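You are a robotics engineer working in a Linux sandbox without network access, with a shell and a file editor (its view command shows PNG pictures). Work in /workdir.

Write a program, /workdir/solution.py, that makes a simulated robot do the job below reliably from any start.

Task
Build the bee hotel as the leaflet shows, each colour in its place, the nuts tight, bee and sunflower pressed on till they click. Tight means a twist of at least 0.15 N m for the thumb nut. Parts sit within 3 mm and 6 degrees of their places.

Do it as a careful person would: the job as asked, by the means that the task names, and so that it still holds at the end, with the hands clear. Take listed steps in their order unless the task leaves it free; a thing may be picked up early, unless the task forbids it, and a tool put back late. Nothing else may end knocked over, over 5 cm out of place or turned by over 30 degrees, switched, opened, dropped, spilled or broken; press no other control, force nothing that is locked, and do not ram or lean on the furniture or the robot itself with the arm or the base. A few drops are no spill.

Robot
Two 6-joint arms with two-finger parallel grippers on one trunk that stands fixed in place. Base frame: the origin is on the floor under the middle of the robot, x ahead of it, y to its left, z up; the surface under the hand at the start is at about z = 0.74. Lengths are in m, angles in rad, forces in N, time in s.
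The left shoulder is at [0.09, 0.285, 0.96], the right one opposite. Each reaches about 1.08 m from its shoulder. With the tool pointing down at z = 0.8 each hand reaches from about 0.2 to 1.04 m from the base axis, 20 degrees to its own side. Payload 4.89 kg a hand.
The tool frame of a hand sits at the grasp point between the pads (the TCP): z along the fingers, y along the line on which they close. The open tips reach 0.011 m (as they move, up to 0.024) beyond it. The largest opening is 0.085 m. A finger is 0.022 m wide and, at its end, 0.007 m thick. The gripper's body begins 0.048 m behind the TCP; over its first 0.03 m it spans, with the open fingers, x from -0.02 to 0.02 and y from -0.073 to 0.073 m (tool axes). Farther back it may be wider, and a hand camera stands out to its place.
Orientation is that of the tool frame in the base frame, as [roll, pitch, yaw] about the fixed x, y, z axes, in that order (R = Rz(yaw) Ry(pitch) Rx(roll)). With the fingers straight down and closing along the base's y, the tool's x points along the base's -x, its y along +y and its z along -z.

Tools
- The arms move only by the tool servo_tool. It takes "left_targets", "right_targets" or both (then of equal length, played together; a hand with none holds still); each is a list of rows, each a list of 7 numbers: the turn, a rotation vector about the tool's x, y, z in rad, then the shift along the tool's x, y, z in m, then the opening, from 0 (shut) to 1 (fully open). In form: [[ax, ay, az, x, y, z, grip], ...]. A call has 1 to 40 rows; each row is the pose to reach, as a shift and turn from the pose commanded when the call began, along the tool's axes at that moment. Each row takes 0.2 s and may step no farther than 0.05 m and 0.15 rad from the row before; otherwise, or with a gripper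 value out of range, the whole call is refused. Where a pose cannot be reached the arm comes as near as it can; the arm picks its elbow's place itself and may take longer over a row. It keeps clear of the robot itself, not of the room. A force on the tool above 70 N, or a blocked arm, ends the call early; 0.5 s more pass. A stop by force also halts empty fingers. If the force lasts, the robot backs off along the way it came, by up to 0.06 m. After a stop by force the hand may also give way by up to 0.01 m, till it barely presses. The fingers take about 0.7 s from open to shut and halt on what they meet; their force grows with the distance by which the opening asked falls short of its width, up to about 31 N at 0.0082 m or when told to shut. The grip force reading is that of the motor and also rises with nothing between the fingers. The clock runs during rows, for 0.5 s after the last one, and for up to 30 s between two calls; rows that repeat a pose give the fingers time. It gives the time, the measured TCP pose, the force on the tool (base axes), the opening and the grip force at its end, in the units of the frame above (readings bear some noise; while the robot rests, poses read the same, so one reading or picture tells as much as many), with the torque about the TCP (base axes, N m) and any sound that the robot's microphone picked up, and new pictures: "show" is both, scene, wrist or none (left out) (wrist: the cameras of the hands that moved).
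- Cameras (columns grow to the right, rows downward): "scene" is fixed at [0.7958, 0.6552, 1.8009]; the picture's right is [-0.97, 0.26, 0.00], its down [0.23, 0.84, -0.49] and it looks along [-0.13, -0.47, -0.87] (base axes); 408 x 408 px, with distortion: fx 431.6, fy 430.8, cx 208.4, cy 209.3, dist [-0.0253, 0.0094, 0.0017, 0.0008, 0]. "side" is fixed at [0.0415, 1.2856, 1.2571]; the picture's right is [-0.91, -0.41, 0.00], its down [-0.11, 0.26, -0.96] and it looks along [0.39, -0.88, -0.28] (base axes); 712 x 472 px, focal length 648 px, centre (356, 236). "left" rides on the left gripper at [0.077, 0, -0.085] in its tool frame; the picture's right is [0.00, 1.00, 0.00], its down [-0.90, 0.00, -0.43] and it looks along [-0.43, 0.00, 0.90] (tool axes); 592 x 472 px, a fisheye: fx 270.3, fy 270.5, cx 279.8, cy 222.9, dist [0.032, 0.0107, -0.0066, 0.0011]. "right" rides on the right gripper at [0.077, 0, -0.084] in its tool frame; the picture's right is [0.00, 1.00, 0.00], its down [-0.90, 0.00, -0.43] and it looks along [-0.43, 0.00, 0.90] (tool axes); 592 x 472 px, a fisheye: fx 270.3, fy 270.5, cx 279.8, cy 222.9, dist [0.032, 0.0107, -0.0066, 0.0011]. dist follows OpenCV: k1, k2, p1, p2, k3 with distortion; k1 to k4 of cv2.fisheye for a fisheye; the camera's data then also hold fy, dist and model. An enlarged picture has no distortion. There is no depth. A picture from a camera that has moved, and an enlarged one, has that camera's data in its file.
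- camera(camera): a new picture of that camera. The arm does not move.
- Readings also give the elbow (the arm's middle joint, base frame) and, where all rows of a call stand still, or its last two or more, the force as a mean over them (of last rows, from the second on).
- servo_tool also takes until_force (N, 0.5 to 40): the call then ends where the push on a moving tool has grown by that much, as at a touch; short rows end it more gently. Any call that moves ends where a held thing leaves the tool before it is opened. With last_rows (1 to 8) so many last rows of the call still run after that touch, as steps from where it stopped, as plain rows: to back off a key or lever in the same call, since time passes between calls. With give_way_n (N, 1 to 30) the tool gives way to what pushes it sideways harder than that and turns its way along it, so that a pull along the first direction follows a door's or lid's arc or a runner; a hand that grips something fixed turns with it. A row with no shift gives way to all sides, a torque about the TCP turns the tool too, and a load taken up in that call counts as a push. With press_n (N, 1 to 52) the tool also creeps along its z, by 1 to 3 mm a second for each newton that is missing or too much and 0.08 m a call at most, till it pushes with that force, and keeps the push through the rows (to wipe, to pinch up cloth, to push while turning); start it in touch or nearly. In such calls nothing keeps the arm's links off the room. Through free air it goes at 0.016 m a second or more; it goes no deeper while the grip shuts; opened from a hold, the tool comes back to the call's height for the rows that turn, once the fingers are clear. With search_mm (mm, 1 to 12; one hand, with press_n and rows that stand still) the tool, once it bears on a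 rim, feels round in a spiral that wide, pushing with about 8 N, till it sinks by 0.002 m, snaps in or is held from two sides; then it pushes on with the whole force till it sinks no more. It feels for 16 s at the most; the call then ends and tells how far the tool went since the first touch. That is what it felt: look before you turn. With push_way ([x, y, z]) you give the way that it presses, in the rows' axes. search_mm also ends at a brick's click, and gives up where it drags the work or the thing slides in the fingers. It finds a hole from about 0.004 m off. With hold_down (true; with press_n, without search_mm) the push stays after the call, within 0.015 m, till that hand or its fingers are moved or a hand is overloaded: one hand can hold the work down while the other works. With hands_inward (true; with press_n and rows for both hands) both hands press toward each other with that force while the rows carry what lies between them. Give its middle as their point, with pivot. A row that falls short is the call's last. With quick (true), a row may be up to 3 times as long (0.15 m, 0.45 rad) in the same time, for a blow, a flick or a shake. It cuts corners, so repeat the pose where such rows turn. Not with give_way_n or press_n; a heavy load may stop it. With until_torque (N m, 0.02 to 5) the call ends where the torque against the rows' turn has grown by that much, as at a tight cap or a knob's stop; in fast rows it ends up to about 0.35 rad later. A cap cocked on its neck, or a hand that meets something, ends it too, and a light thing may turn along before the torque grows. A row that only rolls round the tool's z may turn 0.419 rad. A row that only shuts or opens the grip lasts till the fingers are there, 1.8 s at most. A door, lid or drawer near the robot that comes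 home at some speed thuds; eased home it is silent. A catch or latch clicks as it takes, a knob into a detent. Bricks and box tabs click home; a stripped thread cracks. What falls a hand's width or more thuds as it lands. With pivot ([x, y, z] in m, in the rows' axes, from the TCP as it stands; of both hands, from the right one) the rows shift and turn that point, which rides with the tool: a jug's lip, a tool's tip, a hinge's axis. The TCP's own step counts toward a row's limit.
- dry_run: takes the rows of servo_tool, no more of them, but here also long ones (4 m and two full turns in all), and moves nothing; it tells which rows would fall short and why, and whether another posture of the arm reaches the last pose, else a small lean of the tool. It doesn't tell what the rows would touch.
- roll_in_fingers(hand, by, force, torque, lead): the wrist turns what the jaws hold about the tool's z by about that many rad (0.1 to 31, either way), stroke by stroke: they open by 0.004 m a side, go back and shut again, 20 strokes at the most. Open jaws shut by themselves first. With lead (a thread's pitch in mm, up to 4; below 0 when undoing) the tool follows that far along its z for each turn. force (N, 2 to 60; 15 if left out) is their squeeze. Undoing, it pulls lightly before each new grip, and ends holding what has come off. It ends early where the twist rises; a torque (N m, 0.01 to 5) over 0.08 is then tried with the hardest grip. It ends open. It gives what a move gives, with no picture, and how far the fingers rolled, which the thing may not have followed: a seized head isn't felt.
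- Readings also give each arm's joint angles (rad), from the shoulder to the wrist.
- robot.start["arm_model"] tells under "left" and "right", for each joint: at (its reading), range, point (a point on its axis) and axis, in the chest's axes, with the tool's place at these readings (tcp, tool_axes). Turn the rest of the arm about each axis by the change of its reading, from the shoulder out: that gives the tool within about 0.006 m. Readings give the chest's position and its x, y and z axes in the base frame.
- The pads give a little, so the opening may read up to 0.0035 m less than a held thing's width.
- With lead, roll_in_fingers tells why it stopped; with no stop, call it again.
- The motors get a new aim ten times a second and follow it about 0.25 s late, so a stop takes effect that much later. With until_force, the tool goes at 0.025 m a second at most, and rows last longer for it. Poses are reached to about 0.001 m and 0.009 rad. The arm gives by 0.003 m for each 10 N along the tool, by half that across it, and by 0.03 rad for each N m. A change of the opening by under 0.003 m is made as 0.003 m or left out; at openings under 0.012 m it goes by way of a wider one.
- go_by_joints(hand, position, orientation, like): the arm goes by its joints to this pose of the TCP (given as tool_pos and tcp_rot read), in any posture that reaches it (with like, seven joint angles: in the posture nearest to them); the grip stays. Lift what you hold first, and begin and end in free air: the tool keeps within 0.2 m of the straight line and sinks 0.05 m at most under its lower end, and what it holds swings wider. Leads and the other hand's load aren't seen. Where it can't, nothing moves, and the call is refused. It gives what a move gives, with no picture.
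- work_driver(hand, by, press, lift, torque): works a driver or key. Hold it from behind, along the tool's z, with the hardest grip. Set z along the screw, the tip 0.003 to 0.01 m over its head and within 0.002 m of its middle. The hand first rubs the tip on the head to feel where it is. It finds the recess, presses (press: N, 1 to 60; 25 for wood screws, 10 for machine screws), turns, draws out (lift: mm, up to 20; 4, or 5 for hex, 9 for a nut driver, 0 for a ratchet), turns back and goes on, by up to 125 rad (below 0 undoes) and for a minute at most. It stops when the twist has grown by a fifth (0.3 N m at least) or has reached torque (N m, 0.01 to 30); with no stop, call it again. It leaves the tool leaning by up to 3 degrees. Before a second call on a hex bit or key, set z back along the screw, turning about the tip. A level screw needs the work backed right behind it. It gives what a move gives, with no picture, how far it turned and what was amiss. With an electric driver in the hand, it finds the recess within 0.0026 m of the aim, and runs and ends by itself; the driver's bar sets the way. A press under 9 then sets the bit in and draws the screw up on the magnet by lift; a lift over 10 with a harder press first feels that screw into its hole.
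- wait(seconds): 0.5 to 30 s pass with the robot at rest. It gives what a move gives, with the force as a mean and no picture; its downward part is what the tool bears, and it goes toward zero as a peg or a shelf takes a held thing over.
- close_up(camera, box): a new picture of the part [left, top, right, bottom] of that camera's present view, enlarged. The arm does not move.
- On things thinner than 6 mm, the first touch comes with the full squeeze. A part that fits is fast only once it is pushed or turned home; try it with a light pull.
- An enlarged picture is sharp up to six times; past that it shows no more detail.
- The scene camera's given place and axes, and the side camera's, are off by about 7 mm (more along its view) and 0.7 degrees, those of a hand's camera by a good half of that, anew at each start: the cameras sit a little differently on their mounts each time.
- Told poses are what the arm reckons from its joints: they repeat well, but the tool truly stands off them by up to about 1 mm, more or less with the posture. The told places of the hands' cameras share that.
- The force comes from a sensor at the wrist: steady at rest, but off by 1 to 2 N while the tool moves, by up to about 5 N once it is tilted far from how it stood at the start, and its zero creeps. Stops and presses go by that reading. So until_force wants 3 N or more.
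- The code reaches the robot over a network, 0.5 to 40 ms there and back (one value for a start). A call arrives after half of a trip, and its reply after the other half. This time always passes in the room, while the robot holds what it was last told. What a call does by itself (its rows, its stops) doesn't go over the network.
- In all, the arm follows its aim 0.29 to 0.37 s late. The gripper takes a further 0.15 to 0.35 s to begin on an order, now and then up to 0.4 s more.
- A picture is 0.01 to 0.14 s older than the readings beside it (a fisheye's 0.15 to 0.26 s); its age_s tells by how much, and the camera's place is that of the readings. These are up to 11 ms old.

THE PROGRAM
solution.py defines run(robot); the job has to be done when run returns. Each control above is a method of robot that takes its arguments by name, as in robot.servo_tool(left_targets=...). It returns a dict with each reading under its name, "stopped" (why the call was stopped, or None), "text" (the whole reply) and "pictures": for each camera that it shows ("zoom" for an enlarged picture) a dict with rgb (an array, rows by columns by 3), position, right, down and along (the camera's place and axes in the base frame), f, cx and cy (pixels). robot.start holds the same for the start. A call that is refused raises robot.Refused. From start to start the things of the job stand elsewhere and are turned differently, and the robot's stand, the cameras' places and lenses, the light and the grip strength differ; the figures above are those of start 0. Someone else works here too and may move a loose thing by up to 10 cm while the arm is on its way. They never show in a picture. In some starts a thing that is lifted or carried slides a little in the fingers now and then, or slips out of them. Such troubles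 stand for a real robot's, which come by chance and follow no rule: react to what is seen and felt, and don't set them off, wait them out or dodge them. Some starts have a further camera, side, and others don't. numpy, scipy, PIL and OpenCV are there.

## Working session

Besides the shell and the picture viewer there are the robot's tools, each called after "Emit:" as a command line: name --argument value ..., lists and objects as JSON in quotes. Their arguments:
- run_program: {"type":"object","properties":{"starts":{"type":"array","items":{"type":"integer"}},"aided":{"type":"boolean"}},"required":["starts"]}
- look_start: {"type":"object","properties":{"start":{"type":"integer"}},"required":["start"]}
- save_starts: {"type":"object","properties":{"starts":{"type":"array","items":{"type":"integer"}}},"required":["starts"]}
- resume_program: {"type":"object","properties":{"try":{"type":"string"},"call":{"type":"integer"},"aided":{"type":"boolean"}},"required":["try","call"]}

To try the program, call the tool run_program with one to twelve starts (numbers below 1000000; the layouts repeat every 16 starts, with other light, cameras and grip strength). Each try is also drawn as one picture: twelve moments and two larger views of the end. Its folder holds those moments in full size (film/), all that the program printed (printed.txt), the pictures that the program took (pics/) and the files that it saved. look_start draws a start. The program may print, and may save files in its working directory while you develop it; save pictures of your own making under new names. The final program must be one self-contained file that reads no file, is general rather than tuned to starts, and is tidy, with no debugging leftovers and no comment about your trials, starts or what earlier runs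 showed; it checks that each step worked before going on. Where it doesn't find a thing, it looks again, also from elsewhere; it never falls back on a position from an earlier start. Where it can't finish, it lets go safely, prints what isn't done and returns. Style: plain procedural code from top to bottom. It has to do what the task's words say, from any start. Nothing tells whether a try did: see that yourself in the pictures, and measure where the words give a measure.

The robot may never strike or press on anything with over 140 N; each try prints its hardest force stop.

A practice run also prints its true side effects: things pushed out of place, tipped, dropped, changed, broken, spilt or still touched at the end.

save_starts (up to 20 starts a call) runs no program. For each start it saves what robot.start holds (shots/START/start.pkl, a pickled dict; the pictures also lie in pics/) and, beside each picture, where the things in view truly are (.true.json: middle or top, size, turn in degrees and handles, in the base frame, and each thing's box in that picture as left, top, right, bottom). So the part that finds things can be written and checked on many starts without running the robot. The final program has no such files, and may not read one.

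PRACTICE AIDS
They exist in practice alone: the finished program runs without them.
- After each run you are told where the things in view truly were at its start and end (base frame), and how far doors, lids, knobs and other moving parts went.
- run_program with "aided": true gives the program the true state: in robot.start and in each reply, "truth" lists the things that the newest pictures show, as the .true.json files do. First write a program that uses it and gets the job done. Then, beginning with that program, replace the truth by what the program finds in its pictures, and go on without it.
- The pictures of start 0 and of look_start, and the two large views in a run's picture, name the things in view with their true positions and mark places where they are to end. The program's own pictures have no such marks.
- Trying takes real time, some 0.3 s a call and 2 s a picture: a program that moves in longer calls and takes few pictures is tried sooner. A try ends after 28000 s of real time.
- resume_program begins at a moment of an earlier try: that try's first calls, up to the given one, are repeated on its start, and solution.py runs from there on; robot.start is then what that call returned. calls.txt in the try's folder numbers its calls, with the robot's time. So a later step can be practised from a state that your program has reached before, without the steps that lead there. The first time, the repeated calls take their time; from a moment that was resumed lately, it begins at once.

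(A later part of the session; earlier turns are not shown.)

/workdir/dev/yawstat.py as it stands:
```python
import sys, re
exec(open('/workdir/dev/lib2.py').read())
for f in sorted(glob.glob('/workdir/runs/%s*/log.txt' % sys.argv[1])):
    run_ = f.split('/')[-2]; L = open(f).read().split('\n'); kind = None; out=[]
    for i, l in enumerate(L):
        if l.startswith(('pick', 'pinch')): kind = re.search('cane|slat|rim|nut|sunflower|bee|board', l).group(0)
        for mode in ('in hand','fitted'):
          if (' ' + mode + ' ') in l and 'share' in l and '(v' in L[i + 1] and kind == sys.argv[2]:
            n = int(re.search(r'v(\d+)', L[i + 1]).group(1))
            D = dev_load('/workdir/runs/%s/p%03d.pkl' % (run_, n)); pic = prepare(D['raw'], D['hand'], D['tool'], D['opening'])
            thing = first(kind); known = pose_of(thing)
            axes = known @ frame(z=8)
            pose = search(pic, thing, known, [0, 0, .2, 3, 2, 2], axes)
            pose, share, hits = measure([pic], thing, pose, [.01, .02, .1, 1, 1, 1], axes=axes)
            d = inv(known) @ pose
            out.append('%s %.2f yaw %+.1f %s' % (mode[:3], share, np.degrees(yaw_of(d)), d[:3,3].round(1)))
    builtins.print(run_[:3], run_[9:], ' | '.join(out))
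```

Emit:
run_program --starts '[110,111,112,113,114,115,116,117]'

```text
start 110: the program ran to its end; ended at 1822 s after 761 calls; force stops 0; side effects: none; picture: runs/043_start110/film.png
truly, at the start (base frame, m): hexagon back board middle [0.818, -0.165, 0.785], turned -79.0 degrees; brown bamboo cane middle [0.741, 0.26, 0.767], turned -4.0 degrees; beige bamboo cane middle [0.904, 0.213, 0.767], turned 107.0 degrees; green bamboo cane middle [0.569, 0.35, 0.767], turned -20.0 degrees; beige bamboo cane middle [0.645, 0.059, 0.767], turned -99.0 degrees; green bamboo cane middle [0.891, 0.094, 0.767], turned -61.0 degrees; beige bamboo cane middle [0.86, 0.003, 0.767], turned -88.0 degrees; green bamboo cane middle [0.624, -0.057, 0.767], turned -118.0 degrees; yellow wall slat middle [0.72, 0.084, 0.781], turned -90.0 degrees; yellow wall slat middle [0.762, 0.084, 0.781], turned -90.0 degrees; yellow wall slat middle [0.804, 0.084, 0.781], turned -90.0 degrees; white wall slat middle [0.776, -0.355, 0.781], turned -93.0 degrees; white wall slat middle [0.818, -0.357, 0.781], turned -93.0 degrees; white wall slat middle [0.86, -0.359, 0.781], turned -93.0 degrees; hexagon rim middle [0.782, -0.551, 0.747], turned 44.0 degrees; thumb nut middle [0.852, 0.186, 0.747], turned 91.0 degrees
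truly, at the end (base frame, m): hexagon back board middle [0.818, -0.168, 0.785], turned -79.0 degrees; brown bamboo cane middle [0.805, -0.169, 0.783], turned -48.0 degrees; beige bamboo cane middle [0.778, -0.16, 0.783], turned 73.0 degrees; green bamboo cane middle [0.833, -0.18, 0.783], turned 94.0 degrees; beige bamboo cane middle [0.811, -0.199, 0.783], turned -7.0 degrees; green bamboo cane middle [0.784, -0.188, 0.783], turned -53.0 degrees; beige bamboo cane middle [0.827, -0.151, 0.783], turned -33.0 degrees; green bamboo cane middle [0.8, -0.141, 0.783], turned 116.0 degrees; yellow wall slat middle [0.818, -0.235, 0.779], turned 11.0 degrees; yellow wall slat middle [0.855, -0.127, 0.779], turned 130.0 degrees; yellow wall slat middle [0.744, -0.148, 0.779], turned -109.0 degrees; white wall slat middle [0.867, -0.192, 0.779], turned 71.0 degrees; white wall slat middle [0.793, -0.106, 0.779], turned -170.0 degrees; white wall slat middle [0.755, -0.212, 0.779], turned -50.0 degrees; hexagon rim middle [0.806, -0.17, 0.819], turned -79.0 degrees; thumb nut middle [0.766, -0.123, 0.828], turned 89.0 degrees

start 111: the program ran to its end; ended at 1196 s after 521 calls; force stops 0; side effects: none; picture: runs/043_start111/film.png
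truly, at the start (base frame, m): hexagon back board middle [0.662, -0.106, 0.785], turned -85.0 degrees; brown bamboo cane middle [0.945, 0.151, 0.767], turned -70.0 degrees; beige bamboo cane middle [0.774, 0.028, 0.767], turned -83.0 degrees; green bamboo cane middle [0.707, 0.207, 0.767], turned -8.0 degrees; beige bamboo cane middle [0.857, 0.319, 0.767], turned -70.0 degrees; green bamboo cane middle [0.85, 0.04, 0.767], turned -27.0 degrees; beige bamboo cane middle [0.558, 0.313, 0.767], turned 147.0 degrees; green bamboo cane middle [0.874, 0.16, 0.767], turned 27.0 degrees; yellow wall slat middle [0.616, 0.1, 0.781], turned -90.0 degrees; yellow wall slat middle [0.658, 0.1, 0.781], turned -90.0 degrees; yellow wall slat middle [0.7, 0.1, 0.781], turned -90.0 degrees; white wall slat middle [0.699, -0.301, 0.781], turned -90.0 degrees; white wall slat middle [0.741, -0.301, 0.781], turned -90.0 degrees; white wall slat middle [0.783, -0.3, 0.781], turned -90.0 degrees; hexagon rim middle [0.852, -0.472, 0.747], turned 90.0 degrees; thumb nut middle [0.49, 0.072, 0.747], turned 85.0 degrees
truly, at the end (base frame, m): hexagon back board middle [0.664, -0.108, 0.785], turned -84.0 degrees; brown bamboo cane middle [0.651, -0.11, 0.783], turned -25.0 degrees; beige bamboo cane middle [0.674, -0.093, 0.783], turned 143.0 degrees; green bamboo cane middle [0.677, -0.122, 0.783], turned 162.0 degrees; beige bamboo cane middle [0.624, -0.098, 0.783], turned -95.0 degrees; green bamboo cane middle [0.648, -0.081, 0.783], turned -122.0 degrees; beige bamboo cane middle [0.654, -0.139, 0.783], turned -121.0 degrees; green bamboo cane middle [0.627, -0.126, 0.783], turned 103.0 degrees; yellow wall slat middle [0.657, -0.175, 0.779], turned 5.0 degrees; yellow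 wall slat middle [0.704, -0.071, 0.779], turned 125.0 degrees; yellow wall slat middle [0.591, -0.082, 0.779], turned -115.0 degrees; white wall slat middle [0.711, -0.136, 0.779], turned 66.0 degrees; white wall slat middle [0.644, -0.045, 0.779], turned -174.0 degrees; white wall slat middle [0.598, -0.148, 0.779], turned -55.0 degrees; hexagon rim middle [0.651, -0.109, 0.819], turned -84.0 degrees; thumb nut middle [0.712, -0.104, 0.828], turned -35.0 degrees

start 112: the program ran to its end; ended at 1237 s after 528 calls; force stops 0; side effects: none; picture: runs/043_start112/film.png
truly, at the start (base frame, m): hexagon back board middle [0.478, -0.015, 0.785], turned 99.0 degrees; brown bamboo cane middle [0.801, 0.171, 0.767], turned 94.0 degrees; beige bamboo cane middle [0.724, 0.496, 0.767], turned 24.0 degrees; green bamboo cane middle [0.839, 0.285, 0.767], turned -66.0 degrees; beige bamboo cane middle [0.705, 0.413, 0.767], turned 133.0 degrees; green bamboo cane middle [0.452, 0.12, 0.767], turned -70.0 degrees; beige bamboo cane middle [0.739, -0.07, 0.767], turned -67.0 degrees; green bamboo cane middle [0.647, 0.432, 0.767], turned 101.0 degrees; yellow wall slat middle [0.616, 0.15, 0.781], turned -90.0 degrees; yellow wall slat middle [0.658, 0.15, 0.781], turned -90.0 degrees; yellow wall slat middle [0.7, 0.15, 0.781], turned -90.0 degrees; white wall slat middle [0.598, -0.182, 0.781], turned -95.0 degrees; white wall slat middle [0.639, -0.185, 0.781], turned -95.0 degrees; white wall slat middle [0.681, -0.188, 0.781], turned -95.0 degrees; hexagon rim middle [0.889, -0.457, 0.747], turned -28.0 degrees; thumb nut middle [0.806, 0.11, 0.747], turned -76.0 degrees
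truly, at the end (base frame, m): hexagon back board middle [0.477, -0.017, 0.785], turned 98.0 degrees; brown bamboo cane middle [0.489, -0.015, 0.783], turned 91.0 degrees; beige bamboo cane middle [0.467, -0.034, 0.783], turned 47.0 degrees; green bamboo cane middle [0.512, 0.003, 0.783], turned 169.0 degrees; beige bamboo cane middle [0.484, 0.013, 0.783], turned 64.0 degrees; green bamboo cane middle [0.462, -0.005, 0.783], turned -57.0 degrees; beige bamboo cane middle [0.517, -0.027, 0.783], turned 76.0 degrees; green bamboo cane middle [0.494, -0.045, 0.783], turned 136.0 degrees; yellow wall slat middle [0.48, 0.049, 0.779], turned -172.0 degrees; yellow wall slat middle [0.438, -0.056, 0.779], turned -52.0 degrees; yellow wall slat middle [0.55, -0.04, 0.779], turned 68.0 degrees; white wall slat middle [0.428, 0.008, 0.779], turned -112.0 degrees; white wall slat middle [0.498, -0.08, 0.779], turned 9.0 degrees; white wall slat middle [0.541, 0.025, 0.779], turned 128.0 degrees; hexagon rim middle [0.489, -0.015, 0.819], turned 99.0 degrees; thumb nut middle [0.512, 0.041, 0.828], turned 163.0 degrees

start 113: the program ran to its end; ended at 1381 s after 585 calls; force stops 0; side effects: none; picture: runs/043_start113/film.png
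truly, at the start (base frame, m): hexagon back board middle [0.736, -0.084, 0.785], turned -108.0 degrees; brown bamboo cane middle [0.847, 0.102, 0.767], turned -25.0 degrees; beige bamboo cane middle [0.951, 0.268, 0.767], turned 29.0 degrees; green bamboo cane middle [0.807, 0.231, 0.767], turned -48.0 degrees; beige bamboo cane middle [0.724, 0.289, 0.767], turned -85.0 degrees; green bamboo cane middle [0.587, 0.101, 0.767], turned 112.0 degrees; beige bamboo cane middle [0.85, 0.279, 0.767], turned 94.0 degrees; green bamboo cane middle [0.788, 0.373, 0.767], turned 150.0 degrees; yellow wall slat middle [0.682, 0.11, 0.781], turned -90.0 degrees; yellow wall slat middle [0.724, 0.11, 0.781], turned -90.0 degrees; yellow wall slat middle [0.766, 0.11, 0.781], turned -90.0 degrees; white wall slat middle [0.719, -0.324, 0.781], turned -67.0 degrees; white wall slat middle [0.758, -0.308, 0.781], turned -67.0 degrees; white wall slat middle [0.797, -0.292, 0.781], turned -67.0 degrees; hexagon rim middle [0.909, -0.552, 0.747], turned 90.0 degrees; thumb nut middle [0.624, 0.251, 0.747], turned 99.0 degrees
truly, at the end (base frame, m): hexagon back board middle [0.736, -0.084, 0.785], turned -109.0 degrees; brown bamboo cane middle [0.724, -0.079, 0.783], turned -29.0 degrees; beige bamboo cane middle [0.705, -0.057, 0.783], turned -140.0 degrees; green bamboo cane middle [0.695, -0.086, 0.783], turned -65.0 degrees; beige bamboo cane middle [0.714, -0.108, 0.783], turned -14.0 degrees; green bamboo cane middle [0.743, -0.102, 0.783], turned 172.0 degrees; beige bamboo cane middle [0.753, -0.075, 0.783], turned -121.0 degrees; green bamboo cane middle [0.733, -0.052, 0.783], turned 53.0 degrees; yellow wall slat middle [0.702, -0.141, 0.779], turned -19.0 degrees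; yellow wall slat middle [0.788, -0.067, 0.779], turned 101.0 degrees; yellow wall slat middle [0.681, -0.031, 0.779], turned -139.0 degrees; white wall slat middle [0.767, -0.129, 0.779], turned 41.0 degrees; white wall slat middle [0.745, -0.018, 0.779], turned 161.0 degrees; white wall slat middle [0.66, -0.092, 0.779], turned -80.0 degrees; hexagon rim middle [0.724, -0.08, 0.819], turned -109.0 degrees; thumb nut middle [0.782, -0.1, 0.828], turned 147.0 degrees

start 114: the program ran to its end; ended at 1456 s after 635 calls; force stops 0; side effects: none; picture: runs/043_start114/film.png
truly, at the start (base frame, m): hexagon back board middle [0.627, -0.027, 0.785], turned 100.0 degrees; brown bamboo cane middle [0.758, 0.373, 0.767], turned 111.0 degrees; beige bamboo cane middle [0.856, 0.001, 0.767], turned -165.0 degrees; green bamboo cane middle [0.702, 0.364, 0.767], turned 78.0 degrees; beige bamboo cane middle [0.608, 0.141, 0.767], turned -85.0 degrees; green bamboo cane middle [0.671, 0.315, 0.767], turned -152.0 degrees; beige bamboo cane middle [0.868, 0.301, 0.767], turned 166.0 degrees; green bamboo cane middle [1.02, 0.231, 0.767], turned 73.0 degrees; yellow wall slat middle [0.726, 0.21, 0.781], turned -124.0 degrees; yellow wall slat middle [0.761, 0.186, 0.781], turned -124.0 degrees; yellow wall slat middle [0.795, 0.162, 0.781], turned -124.0 degrees; white wall slat middle [0.802, -0.2, 0.781], turned -88.0 degrees; white wall slat middle [0.844, -0.198, 0.781], turned -88.0 degrees; white wall slat middle [0.886, -0.197, 0.781], turned -88.0 degrees; hexagon rim middle [0.94, -0.418, 0.747], turned -24.0 degrees; thumb nut middle [0.929, 0.237, 0.747], turned 71.0 degrees
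truly, at the end (base frame, m): hexagon back board middle [0.633, -0.023, 0.785], turned 99.0 degrees; brown bamboo cane middle [0.646, -0.02, 0.783], turned 46.0 degrees; beige bamboo cane middle [0.623, -0.04, 0.783], turned -36.0 degrees; green bamboo cane middle [0.651, -0.05, 0.783], turned 120.0 degrees; beige bamboo cane middle [0.642, 0.008, 0.783], turned -152.0 degrees; green bamboo cane middle [0.619, -0.011, 0.783], turned 117.0 degrees; beige bamboo cane middle [0.673, -0.031, 0.783], turned 158.0 degrees; green bamboo cane middle [0.669, -0.003, 0.783], turned -48.0 degrees; yellow wall slat middle [0.636, 0.044, 0.779], turned -171.0 degrees; yellow wall slat middle [0.595, -0.062, 0.779], turned -51.0 degrees; yellow wall slat middle [0.707, -0.045, 0.779], turned 69.0 degrees; white wall slat middle [0.585, 0.003, 0.779], turned -111.0 degrees; white wall slat middle [0.656, -0.086, 0.779], turned 9.0 degrees; white wall slat middle [0.697, 0.02, 0.779], turned 129.0 degrees; hexagon rim middle [0.646, -0.02, 0.819], turned 99.0 degrees; thumb nut middle [0.668, 0.036, 0.828], turned -66.0 degrees

start 115: the program ran to its end; ended at 1710 s after 729 calls; force stops 0; side effects: none; picture: runs/043_start115/film.png
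truly, at the start (base frame, m): hexagon back board middle [0.542, -0.041, 0.785], turned 85.0 degrees; brown bamboo cane middle [0.673, 0.319, 0.767], turned -123.0 degrees; beige bamboo cane middle [0.645, 0.392, 0.767], turned -27.0 degrees; green bamboo cane middle [0.923, 0.225, 0.767], turned 161.0 degrees; beige bamboo cane middle [0.591, 0.113, 0.767], turned -25.0 degrees; green bamboo cane middle [0.577, 0.188, 0.767], turned -180.0 degrees; beige bamboo cane middle [0.44, 0.403, 0.767], turned -5.0 degrees; green bamboo cane middle [0.83, 0.374, 0.767], turned -25.0 degrees; yellow wall slat middle [0.667, 0.171, 0.781], turned -94.0 degrees; yellow wall slat middle [0.709, 0.168, 0.781], turned -94.0 degrees; yellow wall slat middle [0.751, 0.165, 0.781], turned -94.0 degrees; white wall slat middle [0.744, -0.135, 0.781], turned -76.0 degrees; white wall slat middle [0.785, -0.125, 0.781], turned -76.0 degrees; white wall slat middle [0.825, -0.114, 0.781], turned -76.0 degrees; hexagon rim middle [0.685, -0.447, 0.747], turned 6.0 degrees; thumb nut middle [0.808, 0.05, 0.747], turned 179.0 degrees
truly, at the end (base frame, m): hexagon back board middle [0.542, -0.042, 0.785], turned 85.0 degrees; brown bamboo cane middle [0.554, -0.043, 0.783], turned -99.0 degrees; beige bamboo cane middle [0.579, -0.059, 0.783], turned -73.0 degrees; green bamboo cane middle [0.581, -0.031, 0.783], turned 61.0 degrees; beige bamboo cane middle [0.529, -0.056, 0.783], turned -45.0 degrees; green bamboo cane middle [0.531, -0.026, 0.783], turned 158.0 degrees; beige bamboo cane middle [0.557, -0.014, 0.783], turned -115.0 degrees; green bamboo cane middle [0.552, -0.072, 0.783], turned 22.0 degrees; yellow wall slat middle [0.56, 0.022, 0.779], turned 175.0 degrees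; yellow wall slat middle [0.495, -0.071, 0.779], turned -65.0 degrees; yellow wall slat middle [0.608, -0.081, 0.779], turned 55.0 degrees; white wall slat middle [0.501, -0.005, 0.779], turned -125.0 degrees; white wall slat middle [0.549, -0.108, 0.779], turned -5.0 degrees; white wall slat middle [0.614, -0.015, 0.779], turned 115.0 degrees; hexagon rim middle [0.554, -0.043, 0.819], turned 85.0 degrees; thumb nut middle [0.58, -0.099, 0.828], turned -135.0 degrees

start 116: the program ran to its end; ended at 1197 s after 525 calls; force stops 0; side effects: none; picture: runs/043_start116/film.png
truly, at the start (base frame, m): hexagon back board middle [0.727, -0.211, 0.785], turned -97.0 degrees; brown bamboo cane middle [0.971, 0.182, 0.767], turned 155.0 degrees; beige bamboo cane middle [0.95, 0.049, 0.767], turned 178.0 degrees; green bamboo cane middle [0.882, -0.083, 0.767], turned 17.0 degrees; beige bamboo cane middle [0.637, 0.182, 0.767], turned 79.0 degrees; green bamboo cane middle [0.554, 0.016, 0.767], turned 138.0 degrees; beige bamboo cane middle [0.915, 0.097, 0.767], turned -22.0 degrees; green bamboo cane middle [0.824, 0.156, 0.767], turned 4.0 degrees; yellow wall slat middle [0.677, -0.003, 0.781], turned -78.0 degrees; yellow wall slat middle [0.718, 0.007, 0.781], turned -78.0 degrees; yellow wall slat middle [0.759, 0.016, 0.781], turned -78.0 degrees; white wall slat middle [0.621, -0.39, 0.781], turned -105.0 degrees; white wall slat middle [0.662, -0.4, 0.781], turned -105.0 degrees; white wall slat middle [0.702, -0.411, 0.781], turned -105.0 degrees; hexagon rim middle [0.871, -0.652, 0.747], turned -43.0 degrees; thumb nut middle [0.582, 0.139, 0.747], turned -22.0 degrees
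truly, at the end (base frame, m): hexagon back board middle [0.729, -0.213, 0.785], turned -97.0 degrees; brown bamboo cane middle [0.716, -0.212, 0.783], turned 134.0 degrees; beige bamboo cane middle [0.692, -0.194, 0.783], turned 167.0 degrees; green bamboo cane middle [0.689, -0.223, 0.783], turned 19.0 degrees; beige bamboo cane middle [0.712, -0.241, 0.783], turned 131.0 degrees; green bamboo cane middle [0.739, -0.23, 0.783], turned -154.0 degrees; beige bamboo cane middle [0.742, -0.201, 0.783], turned 46.0 degrees; green bamboo cane middle [0.719, -0.183, 0.783], turned -78.0 degrees; yellow wall slat middle [0.708, -0.277, 0.779], turned -7.0 degrees; yellow wall slat middle [0.776, -0.187, 0.779], turned 113.0 degrees; yellow wall slat middle [0.664, -0.172, 0.779], turned -127.0 degrees; white wall slat middle [0.769, -0.251, 0.779], turned 53.0 degrees; white wall slat middle [0.724, -0.147, 0.779], turned 173.0 degrees; white wall slat middle [0.655, -0.236, 0.779], turned -68.0 degrees; hexagon rim middle [0.716, -0.212, 0.819], turned -97.0 degrees; thumb nut middle [0.777, -0.219, 0.828], turned 41.0 degrees

start 117: the program ran to its end; ended at 1177 s after 519 calls; force stops 0; side effects: none; picture: runs/043_start117/film.png
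truly, at the start (base frame, m): hexagon back board middle [0.779, -0.143, 0.785], turned -4.0 degrees; brown bamboo cane middle [0.777, 0.418, 0.767], turned 108.0 degrees; beige bamboo cane middle [0.618, 0.204, 0.767], turned -45.0 degrees; green bamboo cane middle [0.607, -0.042, 0.767], turned 104.0 degrees; beige bamboo cane middle [0.542, 0.066, 0.767], turned 50.0 degrees; green bamboo cane middle [0.732, 0.29, 0.767], turned -80.0 degrees; beige bamboo cane middle [0.497, 0.255, 0.767], turned -3.0 degrees; green bamboo cane middle [0.81, 0.166, 0.767], turned 19.0 degrees; yellow wall slat middle [0.621, 0.097, 0.781], turned -114.0 degrees; yellow wall slat middle [0.659, 0.079, 0.781], turned -114.0 degrees; yellow wall slat middle [0.697, 0.062, 0.781], turned -114.0 degrees; white wall slat middle [0.604, -0.358, 0.781], turned -69.0 degrees; white wall slat middle [0.643, -0.343, 0.781], turned -69.0 degrees; white wall slat middle [0.682, -0.327, 0.781], turned -69.0 degrees; hexagon rim middle [0.644, -0.601, 0.747], turned 156.0 degrees; thumb nut middle [0.644, -0.132, 0.747], turned -157.0 degrees
truly, at the end (base frame, m): hexagon back board middle [0.779, -0.144, 0.785], turned -4.0 degrees; brown bamboo cane middle [0.777, -0.157, 0.783], turned 60.0 degrees; beige bamboo cane middle [0.762, -0.182, 0.783], turned -64.0 degrees; green bamboo cane middle [0.794, -0.133, 0.783], turned -10.0 degrees; beige bamboo cane middle [0.765, -0.131, 0.783], turned 2.0 degrees; green bamboo cane middle [0.749, -0.156, 0.783], turned -72.0 degrees; beige bamboo cane middle [0.806, -0.159, 0.783], turned -51.0 degrees; green bamboo cane middle [0.79, -0.183, 0.783], turned 81.0 degrees; yellow wall slat middle [0.844, -0.161, 0.779], turned 86.0 degrees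; yellow wall slat middle [0.749, -0.099, 0.779], turned -154.0 degrees; yellow wall slat middle [0.741, -0.211, 0.779], turned -34.0 degrees; white wall slat middle [0.814, -0.103, 0.779], turned 146.0 degrees; white wall slat middle [0.712, -0.153, 0.779], turned -94.0 degrees; white wall slat middle [0.806, -0.216, 0.779], turned 26.0 degrees; hexagon rim middle [0.778, -0.157, 0.819], turned -4.0 degrees; thumb nut middle [0.723, -0.184, 0.828], turned -162.0 degrees
```

```bash
cd /workdir; cat dev/dig.sh; dev/dig.sh 043 | cut -c1-240
```

```text
#!/bin/bash
cd /workdir
for d in runs/$1_start*; do echo "== $d snaps $(grep -c 'heard: snap' $d/log.txt) twists $(grep twists $d/log.txt | sed -E 's/.* ([0-9.]+) *\] z.*/\1/' | tr '\n' ' ')"; grep -E "^(Trouble|Stopped|pinch|drag|hand over|set down|draw|  examine|The )|pushed" $d/log.txt | sed -E 's/the commanded pose.*//; s/up in part.*\(x/(x/' | cut -c1-150; done
python3 dev/yawstat.py $1 bee | sed -E 's/ in .*\| fit/ fit/' > /tmp/yb.txt & python3 dev/yawstat.py $1 sunflower | sed -E 's/ in .*\| fit/ fit/' > /tmp/ys.txt; wait; paste /tmp/yb.txt /tmp/ys.txt
== runs/043_start110 snaps 2 twists 0.23 0.26 0.26 
Trouble: the right hand was held up on its way: stopped in row 10 (right hand): the held thing left the tool; 
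  examine green cane share 0.99 hits 524 middle [670.3 -79.2  27.5] lean 0.00 (x070 call 178)
Trouble: the nut did not come up.
  examine nut share 0.95 hits 334 middle [854.5 192.    7.1] lean 0.01 (x145 call 440)
set down nut [638. -50. 739.]
Trouble: the left hand was held up on its way: stopped in row 5 (left hand): the held thing left the tool; 
  examine nut share 0.91 hits 394 middle [929.6 141.9   7.5] lean 3.13 (x172 call 559)
pinch nut left 25.8 cost 56.5 tilt 0.77 after 2.36
set down nut [635. -56. 753.]
  examine nut share 0.96 hits 384 middle [638.7 -47.3  13.5] lean 1.56 (x179 call 582)
pinch nut left 25.8 cost 7.2 tilt 0.77 after 0.79
set down nut [638. -50. 743.]
  examine nut share 0.97 hits 340 middle [637.8 -48.4   6.8] lean 0.01 (x186 call 607)
Trouble: the sunflower is not where it was.
  examine sunflower share 0.94 hits 428 middle [ 917.1 -382.1    7.6] lean 0.01 (x214 call 720)
The bee hotel is built.
== runs/043_start111 snaps 2 twists 0.25 0.26 0.26 
The bee hotel is built.
== runs/043_start112 snaps 2 twists 0.26 0.24 0.25 
The bee hotel is built.
== runs/043_start113 snaps 2 twists 0.38 0.3 0.26 
Trouble: the nut is not where it was.
  examine nut share 0.97 hits 334 middle [596.4 294.9   6.6] lean 0.03 (x118 call 324)
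set down nut [568. 150. 739.]
The bee hotel is built.
== runs/043_start114 snaps 2 twists 0.27 0.25 0.22 
Trouble: the left hand was held up on its way: stopped in row 11 (left hand): the held thing left the tool; 
  examine green cane share 0.81 hits 445 middle [987.1 284.9  11. ] lean 1.57 (x075 call 193)
pinch green cane left 23.6 cost 10.7 tilt 0.82 after 0.79
set down green cane [577. 200. 738.]
  examine green cane share 0.98 hits 522 middle [576.3 199.8  27.1] lean 0.00 (x082 call 215)
Trouble: the left hand was held up on its way: stopped in row 4 (left hand): the held thing left the tool; 
  examine nut share 0.97 hits 341 middle [816.1 395.7   6.5] lean 0.01 (x150 call 456)
  pushed True -1.23 [-6.2 -2.4 25. ]
The bee hotel is built.
== runs/043_start115 snaps 2 twists 0.29 0.23 0.24 
Trouble: the beige cane did not come up.
  examine beige cane share 0.99 hits 523 middle [591.2 112.4  27.3] lean 0.00 (x056 call 135)
Trouble: the rim did not come up.
  examine rim share 0.86 hits 1408 middle [ 685.1 -447.1    7.1] lean 0.00 (x130 call 353)
Trouble: the left hand was held up on its way: stopped in row 7 (left hand): the held thing left the tool; 
  examine nut share 0.89 hits 391 middle [879.  343.7   7.8] lean 3.14 (x171 call 555)
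pinch nut left 25.8 cost 56.5 tilt 0.78 after 2.36
set down nut [544. 228. 753.]
  examine nut share 0.62 hits 221 middle [533.8 223.4   9.3] lean 0.33 (x178 call 578)
pinch nut right 25.8 cost 3.0 tilt 0.33 after 0.00
set down nut [ 563. -225.  739.]
  examine nut share 0.97 hits 340 middle [ 578.9 -215.9    6.7] lean 0.02 (x185 call 602)
The bee hotel is built.
== runs/043_start116 snaps 2 twists 0.29 0.28 0.27 
set down nut [613. 175. 739.]
The bee hotel is built.
== runs/043_start117 snaps 2 twists 0.28 0.28 0.26 
The bee hotel is built.
043 110 fit 0.84 yaw +0.4 [ 0.4  0.3 -0.4]	043 110 fit 0.97 yaw -0.3 [ 0.7 -0.1 -0.2]
043 111 fit 0.87 yaw -0.1 [0.8 0.5 0.4]	043 111 fit 0.97 yaw -0.2 [-0.5  0.3 -0.4]
043 112 fit 0.85 yaw +0.2 [-0.4  0.3 -0.3]	043 112 fit 0.97 yaw -0.1 [-0.6 -0.1  0.2]
043 113 fit 0.94 yaw -0.3 [ 0.2 -0.2  0.5]	043 113 fit 0.97 yaw -0.1 [-0.2  0.3 -0.1]
043 114 fit 0.89 yaw +0.3 [ 2.  -0.6  0.3]	043 114 fit 0.97 yaw +0.3 [-0.3  0.4 -0.8]
043 115 fit 0.89 yaw +0.4 [ 1.  -0.1 -0.4]	043 115 fit 0.95 yaw -0.5 [-0.7 -0.1  0. ]
043 116 fit 0.78 yaw +0.1 [ 0.6  0.2 -0.2]	043 116 fit 0.97 yaw -0.6 [-0.8 -0.4  0.3]
043 117 fit 0.86 yaw -0.9 [-0.1  0.6  0.2]	043 117 fit 0.97 yaw +0.1 [-0.3  0.4  0.1]
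```

```bash
cd /workdir; grep -v "(v[0-9]" runs/043_start114/log.txt | tail -36 | cut -c1-200; grep -n -A12 "set down nut \[544" runs/043_start115/log.txt | cut -c1-200
```

```text
  stroke 4.6 h 0.8 z 0.5 idle -0.02    [call 582] stopped: stopped in row 12 (left hand): twist at
 -> roll -1.86 T -0.12 z -0.3 [-0.1  1.5  1.5] 1331.2
  twists [0.15 0.22 0.22] z -0.3
  hotel share 0.88 hits 748 [0.8  0.87 0.05] -0.66 [-0.0023 -0.001 ]
  fitted share 0.94 hits 66 [0.82 0.24 0.41] [0.94 0.94]
  [state at call 591]
pick sunflower right 0.0 2.0 True [ 684. -206.]
  shares [0.95 0.95]  locate sunflower score 1.00 share 0.95 hits 87 [0.66 0.82 0.71] -11.5
pick sunflower right 0.0 2.0 True [ 685. -205.]
  shares [0.95 0.95]  locate sunflower score 1.00 share 0.95 hits 86 [ 0.35 -0.57  0.01] 0.2
  shares [0.95 0.95]  locate sunflower score 0.97 share 0.95 hits 76 [-0.24 -0.15 -0.04] -0.1
  shut 14.7 34.6 [-0.6  1.2  0.2] [ 0.23  0.19 -0.52]
  in hand share 1.00 hits 33 [-0.41  0.17  0.14] [-0.0001  0.     -0.0001]
  hotel share 0.95 hits 286 [-1.42 -0.84  0.85] -0.15 [-0.0011  0.0043]
  lowered False [-0.42 -1.05 10.29] [-0.4  0.7  0.3]
    [call 606] stopped: stopped in row 9 (right hand): touch
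  lowered True [0.05 0.49 0.39] [0.  0.5 1.8]
    [call 611] stopped: stopped in row 21 (right hand): touch
    [call 612] heard: snap
  pushed True -1.23 [-6.2 -2.4 25. ]
  fitted share 0.97 hits 36 [-0.26  0.33 -0.74] [0.97 0.97]
  [state at call 614]
pick bee left 0.0 4.6 True [ 538. -268.]
  shares [0.91 0.91 0.61]  locate bee score 0.97 share 0.91 hits 73 [ 1.13  1.63 -0.  ] 10.7
  shares [0.92 0.92 0.5 ]  locate bee score 0.87 share 0.93 hits 74 [ 0.08 -0.19 -0.01] -0.3
  shut 18.9 34.9 [0.1 1.4 1.4] [-0.32  0.06  0.67]
  in hand share 0.79 hits 45 [ 0.15 -0.01  0.64] [-0.0003  0.0042 -0.0124]
  in hand share 0.95 hits 52 [ 0.07 -0.03  1.07] [-0.0004 -0.0277 -0.0146]
  hotel share 0.93 hits 333 [ 1.13  0.72 -0.12] 0.34 [-0.0021  0.0028]
  lowered False [ 0.09 -0.28  9.79] [0.  1.3 1.2]
  lowered False [ 0.23 -0.09 -1.09] [1.  1.3 4.4]
  turn angle 0.7
    [call 629] heard: snap
  fitted share 0.92 hits 59 [ 1.26 -0.63 -0.79] [0.92 0.92]
  turn angle 0.4
The bee hotel is built.
399:set down nut [544. 228. 753.]
400-  in hand share 0.95 hits 62 [-0.62  0.06 -0.6 ] [ 0.     -0.011   0.0016]
401-      (v173 call 563)
402-  lowered False [ 0.52 -0.18  4.52] [ 3.4  1.3 -2.2]
403-    [call 565] stopped: stopped in row 5 (left hand): touch
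404-  lowered True [-0.38  0.32  1.52] [ 2.9  1.5 -1.2]
405-  shares [0.59 0.51 0.52 0.6  0.54 0.52 0.53 0.51 0.62 0.35 0.34 0.6  0.49 0.39 0.44 0.52 0.49 0.39 0.44 0.52 0.32 0.33 0.29 0.31 0.48 0.46 0.47 0.43 0.48 0.46 0.47 0.43 0.53 0.49 0.47 0.53]
406-  examine nut share 0.62 hits 221 middle [533.8 223.4   9.3] lean 0.33 up in part [-0.16 -0.29  0.94] (x178 call 578)
407-pinch nut right 25.8 cost 3.0 tilt 0.33 after 0.00
408-  relook share 0.53 hits 37 [1.52 2.22 0.  ]
409-      (v179 call 581)
410-  shut 27.2 28.5 [-0.7 -0.5 -0.5] [-0.4   0.19  0.23]
411-set down nut [ 563. -225.  739.]
```

```bash
cd /workdir; python3 - <<'E'
import cv2,glob,numpy as np
ims=[cv2.imread('/workdir/runs/043_start115/'+f) for f in ('x171.jpg','x178.jpg')]
cv2.imwrite('/workdir/pics/t21.png',cv2.resize(np.vstack(ims),None,fx=.8,fy=.8))
E
sed -n 411,420p runs/043_start115/log.txt | cut -c1-200
```

```text
set down nut [ 563. -225.  739.]
  in hand share 0.67 hits 38 [4.36 1.52 1.95] [-0.0001 -0.1235  0.0001]
  in hand share 0.42 hits 25 [3.39 1.48 2.82] [ 0.0006 -0.0021  0.0001]
  in hand share 0.61 hits 37 [-2.    1.65  7.46] [-0.0001 -0.4608 -0.    ]
      (v180 call 587)
  lowered False [-0.36  0.44  4.43] [-1.1 -0.9 -1. ]
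    [call 589] stopped: stopped in row 5 (right hand): touch
  lowered True [ 0.74 -0.06  1.43] [-1.5 -0.5 -0.7]
  shares [0.97 0.69 0.68 0.97 0.3  0.03 0.02 0.35 0.97 0.69 0.68 0.97 0.33 0.13 0.11 0.32 0.33 0.13 0.11 0.32 0.27 0.1  0.1  0.28 0.46 0.13 0.15 0.44 0.46 0.13 0.15 0.44 0.46 0.49 0.48 0.46]
  examine nut share 0.97 hits 340 middle [ 578.9 -215.9    6.7] lean 0.02 up in part [-0.01  0.02  1.  ] (x185 call 602)
```

View /workdir/pics/t21.png

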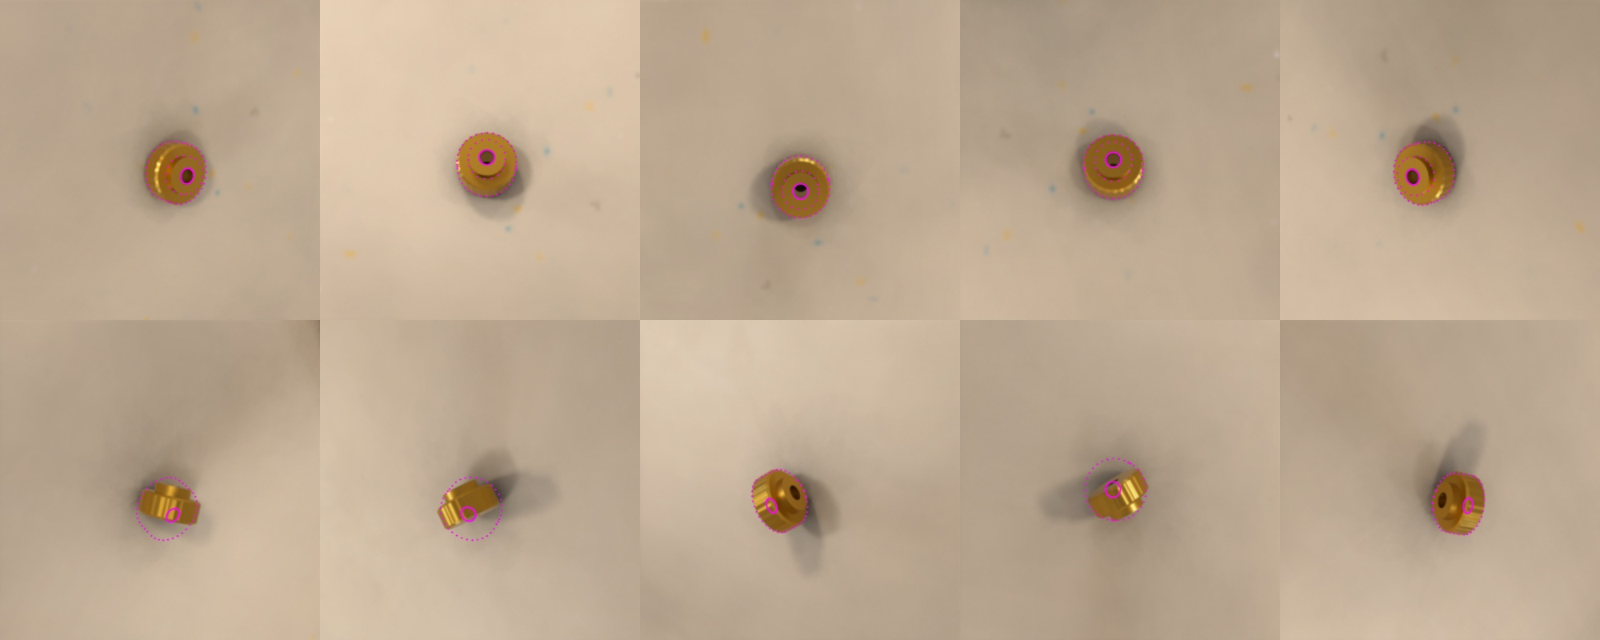

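```bash
cd /workdir; cat dev/reg3.py; sed -n 140,336p dev/src/20_vision.py
```

```text
import sys, re, time
exec(open('/workdir/dev/lib2.py').read())
cv2.setNumThreads(1)
print = lambda *a, **k: None
for f in sorted(glob.glob('/workdir/runs/%s*/ex*.pkl' % sys.argv[1])):
    E = pickle.load(open(f, 'rb')); run_ = f.split('/')[-2]
    old = [l for l in open(f.rsplit('/', 1)[0] + '/log.txt') if '(x%03d ' % E['ns'][-1] in l]
    if not old or not re.search(sys.argv[2], run_ + old[0]): continue
    pics = []
    for n in E['ns']:
        D = dev_load('/workdir/runs/%s/p%03d.pkl' % (run_, n)); pic = prepare(D['raw'], D['hand'], D['tool'], D['opening']); pic['n'] = n; pics.append(pic)
    thing = things[E['at']]
    pose, share, hits = fit_stray(pics, thing, E['spot'])
    row = []
    for lo, hi in ((0, .8), (.8, 2.3), (2.3, 4)):
        c = [(s, h) for p, s, h in DEV['fits'] if lo <= lean_of(p) < hi]
        row.append('%.2f/%4d' % max(c, key=lambda x: x[0] * min(x[1], 100)) if c else '    -    ')
    builtins.print(run_, E['ns'][-1], thing['kind'], *row, flush=True)
        weight = sample(pic['clear'], at_cells[..., :2]) * at_cells[..., 2]
        total, weights = total + weight * sample(share, at_cells[..., :2]), weights + weight
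    return total / weights


def match(pics, thing, area, cell, yaws, base=0.0, avoid=()):
    """The upright pose, with its middle within the area, at which the thing's colours fit best."""
    marks = paint_of(thing)
    half = int(max(norm(points[:, :2], axis=1).max() for _, _, points in marks) / cell) + 1
    xs = np.arange(area[0] - half * cell, area[1] + (half + 1) * cell, cell)
    ys = np.arange(area[2] - half * cell, area[3] + (half + 1) * cell, cell)
    layers = {}
    for colour, weight, points in marks:
        layers.setdefault((colour, round(points[:, 2].mean() + base)), []).append((weight, points))
    maps = {(colour, z): plan_view(pics, (share_of(pic, colour) for pic in pics), z, xs, ys) for colour, z in layers}
    xs, ys = xs[half:-half], ys[half:-half]
    taken = np.zeros((len(xs), len(ys)), np.uint8)
    for other in avoid:
        for one in SHAPES[other['kind']]['bodies']:
            corners = (carried(pose_of(other), one['corners'])[:, :2] - [xs[0], ys[0]]) / cell
            cv2.fillConvexPoly(taken, cv2.convexHull(corners[:, ::-1].round().astype(np.int32)), 1)
    taken = cv2.dilate(taken, np.ones((3, 3), np.uint8), iterations=max(1, int(7 / cell)))
    best = -np.inf, None
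    for yaw in yaws:
        score = -9.0 * taken
        for key, parts in layers.items():
            kernel = np.zeros((2 * half + 1, 2 * half + 1), np.float32)
            for weight, points in parts:
                cells = (carried(frame(yaw=yaw), points)[:, :2] / cell).round().astype(int) + half
                np.add.at(kernel, (cells[:, 0], cells[:, 1]), weight / len(points))
            score = score + cv2.matchTemplate(maps[key], kernel, cv2.TM_CCORR)
        i, j = np.unravel_index(score.argmax(), score.shape)
        if score[i, j] > best[0]:
            best = float(score[i, j]), frame(xs[i], ys[j], table_height[pics[0]['hand']] + base, yaw)
    return best


def around(pose, radius):
    return pose[0, 3] - radius, pose[0, 3] + radius, pose[1, 3] - radius, pose[1, 3] + radius


# ---------------------------------------------------------------- measuring things by their edges

def edges_facing(shape, eye):
    """Points on those edges of a shape that are turned toward the eye, and their directions."""
    found = [along(line, 3) for line in shape['lines']]
    for outline, z0, z1 in shape['walls']:
        sides = np.roll(outline, -1, 0) - outline
        facing = (sides[:, ::-1] * [1, -1] * (eye[:2] - outline)).sum(1) > 0
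        for z, sign in ((z0, 1), (z1, -1)):
            points, ways = along(at_height(outline, z), 3)
            shown = sign * (ways[:, 1::-1] * [1, -1] * (eye - points)[:, :2]).sum(1) * (eye[2] - z) > 0
            found.append((points[shown], ways[shown]))
        for corner in outline[facing != np.roll(facing, 1)]:
            zs = np.arange(z0 + 1.5, z1 - 1, 2.5)
            if norm(eye[:2] - corner) > 0.15 * abs(eye[2]):
                found.append((np.c_[np.tile(corner, (len(zs), 1)), zs], np.tile(UP, (len(zs), 1))))
    return (np.vstack(part) for part in zip(*found))


def edges_in_view(pic, thing, pose):
    """The edges of a thing, and of the parts fitted to it, that the picture should show, in the thing's frame."""
    eye = camera_pose(pic)[:3, 3]
    places = [pose if one is thing else pose @ one['pose'] if one['holder'] is thing else pose_of(one)
              for one in things]
    nearby = [(one, place) for one, place in zip(things, places) if norm(place[:2, 3] - pose[:2, 3]) < 260]
    found = []
    for one, place in nearby:
        if one is thing or one['holder'] is thing and one['done']:
            points, ways = edges_facing(SHAPES[one['kind']], carried(inv(place), eye))
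            points, ways = carried(place, points), ways @ place[:3, :3].T
            keep = sample(pic['clear'], project(pic, points)[None])[0] > 0.99
            for other, other_place in nearby:
                margin = -0.3 if other is one else 0.3 if other is one['holder'] else 1.2
                keep[keep] = ~hidden(points[keep], eye, other_place, SHAPES[other['kind']]['bodies'], margin)
            found.append((carried(inv(pose), points[keep]), ways[keep] @ pose[:3, :3]))
    return (np.vstack(part) for part in zip(*found))


def edge_pixels(pic, pose, points, ways):
    """Where edge points appear, the direction across the edge at each, and the pixels to a mm."""
    pixels = project(pic, carried(pose, points))
    lengthwise = project(pic, carried(pose, points + 0.1 * ways)) - pixels
    across = lengthwise[:, ::-1] * [1, -1] / (norm(lengthwise, axis=1, keepdims=True) + 1e-12)
    return pixels, across, pic['focal'][0] / norm(carried(pose, points).mean(0) - pic['told'][:3, 3])


def edge_gaps(pic):
    """For eight directions, each pixel's distance from the nearest edge that faces that way."""
    if 'gaps' not in pic:
        smooth = cv2.GaussianBlur(pic['rgb'], (0, 0), 1.0)
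        dx, dy = (cv2.Sobel(smooth, cv2.CV_32F, *way, scale=4) for way in ((1, 0), (0, 1)))
        channel = np.hypot(dx, dy).argmax(2)[..., None]
        dx, dy = (np.take_along_axis(slope, channel, 2)[..., 0] for slope in (dx, dy))
        level = max(20.0, 2.5 * float(np.percentile(np.hypot(dx, dy), 35)))
        edges = cv2.Canny(dx.astype(np.int16), dy.astype(np.int16), level, 1.6 * level, L2gradient=True) > 0
        facing = np.arctan2(dy, dx)
        blanks = (~edges | (abs(np.sin(facing - a)) > 0.33) for a in np.arange(8) * np.pi / 8)
        pic['gaps'] = np.array([cv2.distanceTransform(np.uint8(blank), cv2.DIST_L2, 3) for blank in blanks])
    return pic['gaps']


def search(pic, thing, guess, spans, axes=None):
    """Tries all twists within the spans, and gives the pose whose edges lie best on the picture's."""
    axes = guess if axes is None else axes
    points, ways = edges_in_view(pic, thing, guess)
    if len(points) < 8:
        return guess
    points, ways = points[::len(points) // 120 + 1], ways[::len(points) // 120 + 1]
    _, across, scale = edge_pixels(pic, guess, points, ways)
    facing = np.round(np.arctan2(across[:, 1], across[:, 0]) * 8 / np.pi).astype(int) % 8
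    local, gaps = carried(inv(axes) @ guess, points), edge_gaps(pic)
    steps = [0.8 / norm(local, axis=1).max()] * 3 + [0.7] * 3
    values = [np.arange(-(span // step), span // step + 1) * step for span, step in zip(spans, steps)]
    turns, shifts = (np.stack(np.meshgrid(*part), -1).reshape(-1, 3) for part in (values[:3], values[3:]))
    best = -np.inf, None
    for turn in turns:
        moved = (carried(twist([*turn, 0, 0, 0]), local) + shifts[:, None]).reshape(-1, 3)
        pixels = project(pic, carried(axes, moved)).round().clip(0, np.array(gaps.shape[:0:-1]) - 1).astype(int)
        gap = gaps[np.tile(facing, len(shifts)), pixels[:, 1], pixels[:, 0]].clip(0, 99).reshape(len(shifts), -1)
        changes = np.c_[np.tile(turn, (len(shifts), 1)), shifts]
        score = np.exp(-0.5 * (gap / max(1.2, 0.45 * scale)) ** 2).mean(1)
        score -= 0.03 * norm(changes / np.maximum(spans, 1e-6), axis=1)
        if score.max() > best[0]:
            best = score.max(), changes[score.argmax()]
    return axes @ twist(best[1]) @ inv(axes) @ guess


def observe(pic, thing, pose, window):
    """Looks across each expected edge, window mm to both sides, for the sharpest change of colour."""
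    points, ways = edges_in_view(pic, thing, pose)
    if len(points) == 0:
        return dict(pic=pic, points=points, pixels=np.zeros((0, 2)), across=np.zeros((0, 2)), expected=0, scale=1.0)
    pixels, across, scale = edge_pixels(pic, pose, points, ways)
    lengthwise = across[:, ::-1] * [-1, 1]
    width = max(2.0, window * scale)
    steps = np.arange(-max(width, 7) - 1, max(width, 7) + 1.01, 0.5)
    lines = pixels[:, None] + across[:, None] * steps[:, None]
    profile = sum(sample(pic['rgb'], lines + lengthwise[:, None] * shift) for shift in (-1.5, 0, 1.5)) / 3
    change = norm(profile[:, 2:] - profile[:, :-2], axis=2)
    before, here, after = change[:, :-2], change[:, 1:-1], change[:, 2:]
    peaks = here * (here >= before) * (here >= after) * (abs(steps[2:-2]) <= width)
    k = np.arange(len(points)), np.argmax(np.sqrt(peaks) * np.exp(-0.5 * (steps[2:-2] / width) ** 2), axis=1)
    offset = steps[2:-2][k[1]] + 0.25 * (before - after)[k] / np.minimum((before - 2 * here + after)[k], -1e-6)
    good = peaks[k] > max(2.0, 2.2 * np.percentile(change, 20))
    return dict(pic=pic, points=points[good], pixels=(pixels + across * offset[:, None])[good],
                across=across[good], expected=len(points), scale=scale)


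def misses(seen, pose, camera=None):
    """How far, in mm, the observed edges lie from where this pose puts them."""
    pixels = project(seen['pic'], carried(pose, seen['points']), camera)
    return ((pixels - seen['pixels']) * seen['across']).sum(1) / seen['scale']


def solve(residuals, start, slack, noise):
    """Robust least squares for a correction whose parts are each expected within their slack of 0."""
    slack = np.array(slack, float)
    free = slack > 0

    def spread(x):
        full = np.zeros(len(slack))
        full[free] = x * slack[free]
        return full

    x = start[free] / slack[free]
    for _ in range(3):
        r = residuals(spread(x)) / noise
        slope = np.array([residuals(spread(x + 1e-3 * unit)) / noise - r for unit in np.eye(len(x))]).T / 1e-3
        step = np.zeros(len(x))
        for _ in range(6):
            weighted = slope.T * 0.5 / (1 + (r + slope @ step) ** 2)
            step = -np.linalg.solve(weighted @ slope + np.eye(len(x)), weighted @ r + x)
        x = x + step
    return spread(x)


def measure(pics, thing, guess, slack, windows=(1.2, 0.8, 0.5), axes=None):
    """Fits a thing's edges. The correction is a twist in the given axes, or in the thing's own.

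    Returns the pose, and the share and the number of the expected edge points that were found there."""
    axes = guess if axes is None else axes
    six = np.zeros(6)

    def posed(change):
        return axes @ twist(change) @ inv(axes) @ guess

    for window in windows:
        seen = [observe(pic, thing, posed(six), window) for pic in pics]
        if sum(len(one['points']) for one in seen) < 8:
            return guess, 0.0, 0
        six = solve(lambda change: np.concatenate([misses(one, posed(change)) for one in seen]),
                    six, slack, max(0.2, window / 3))
    hits = sum(int((abs(misses(one, posed(six))) < 0.7 * max(windows[-1], 1 / one['scale'])).sum()) for one in seen)
    return posed(six), hits / sum(one['expected'] for one in seen), hits
```

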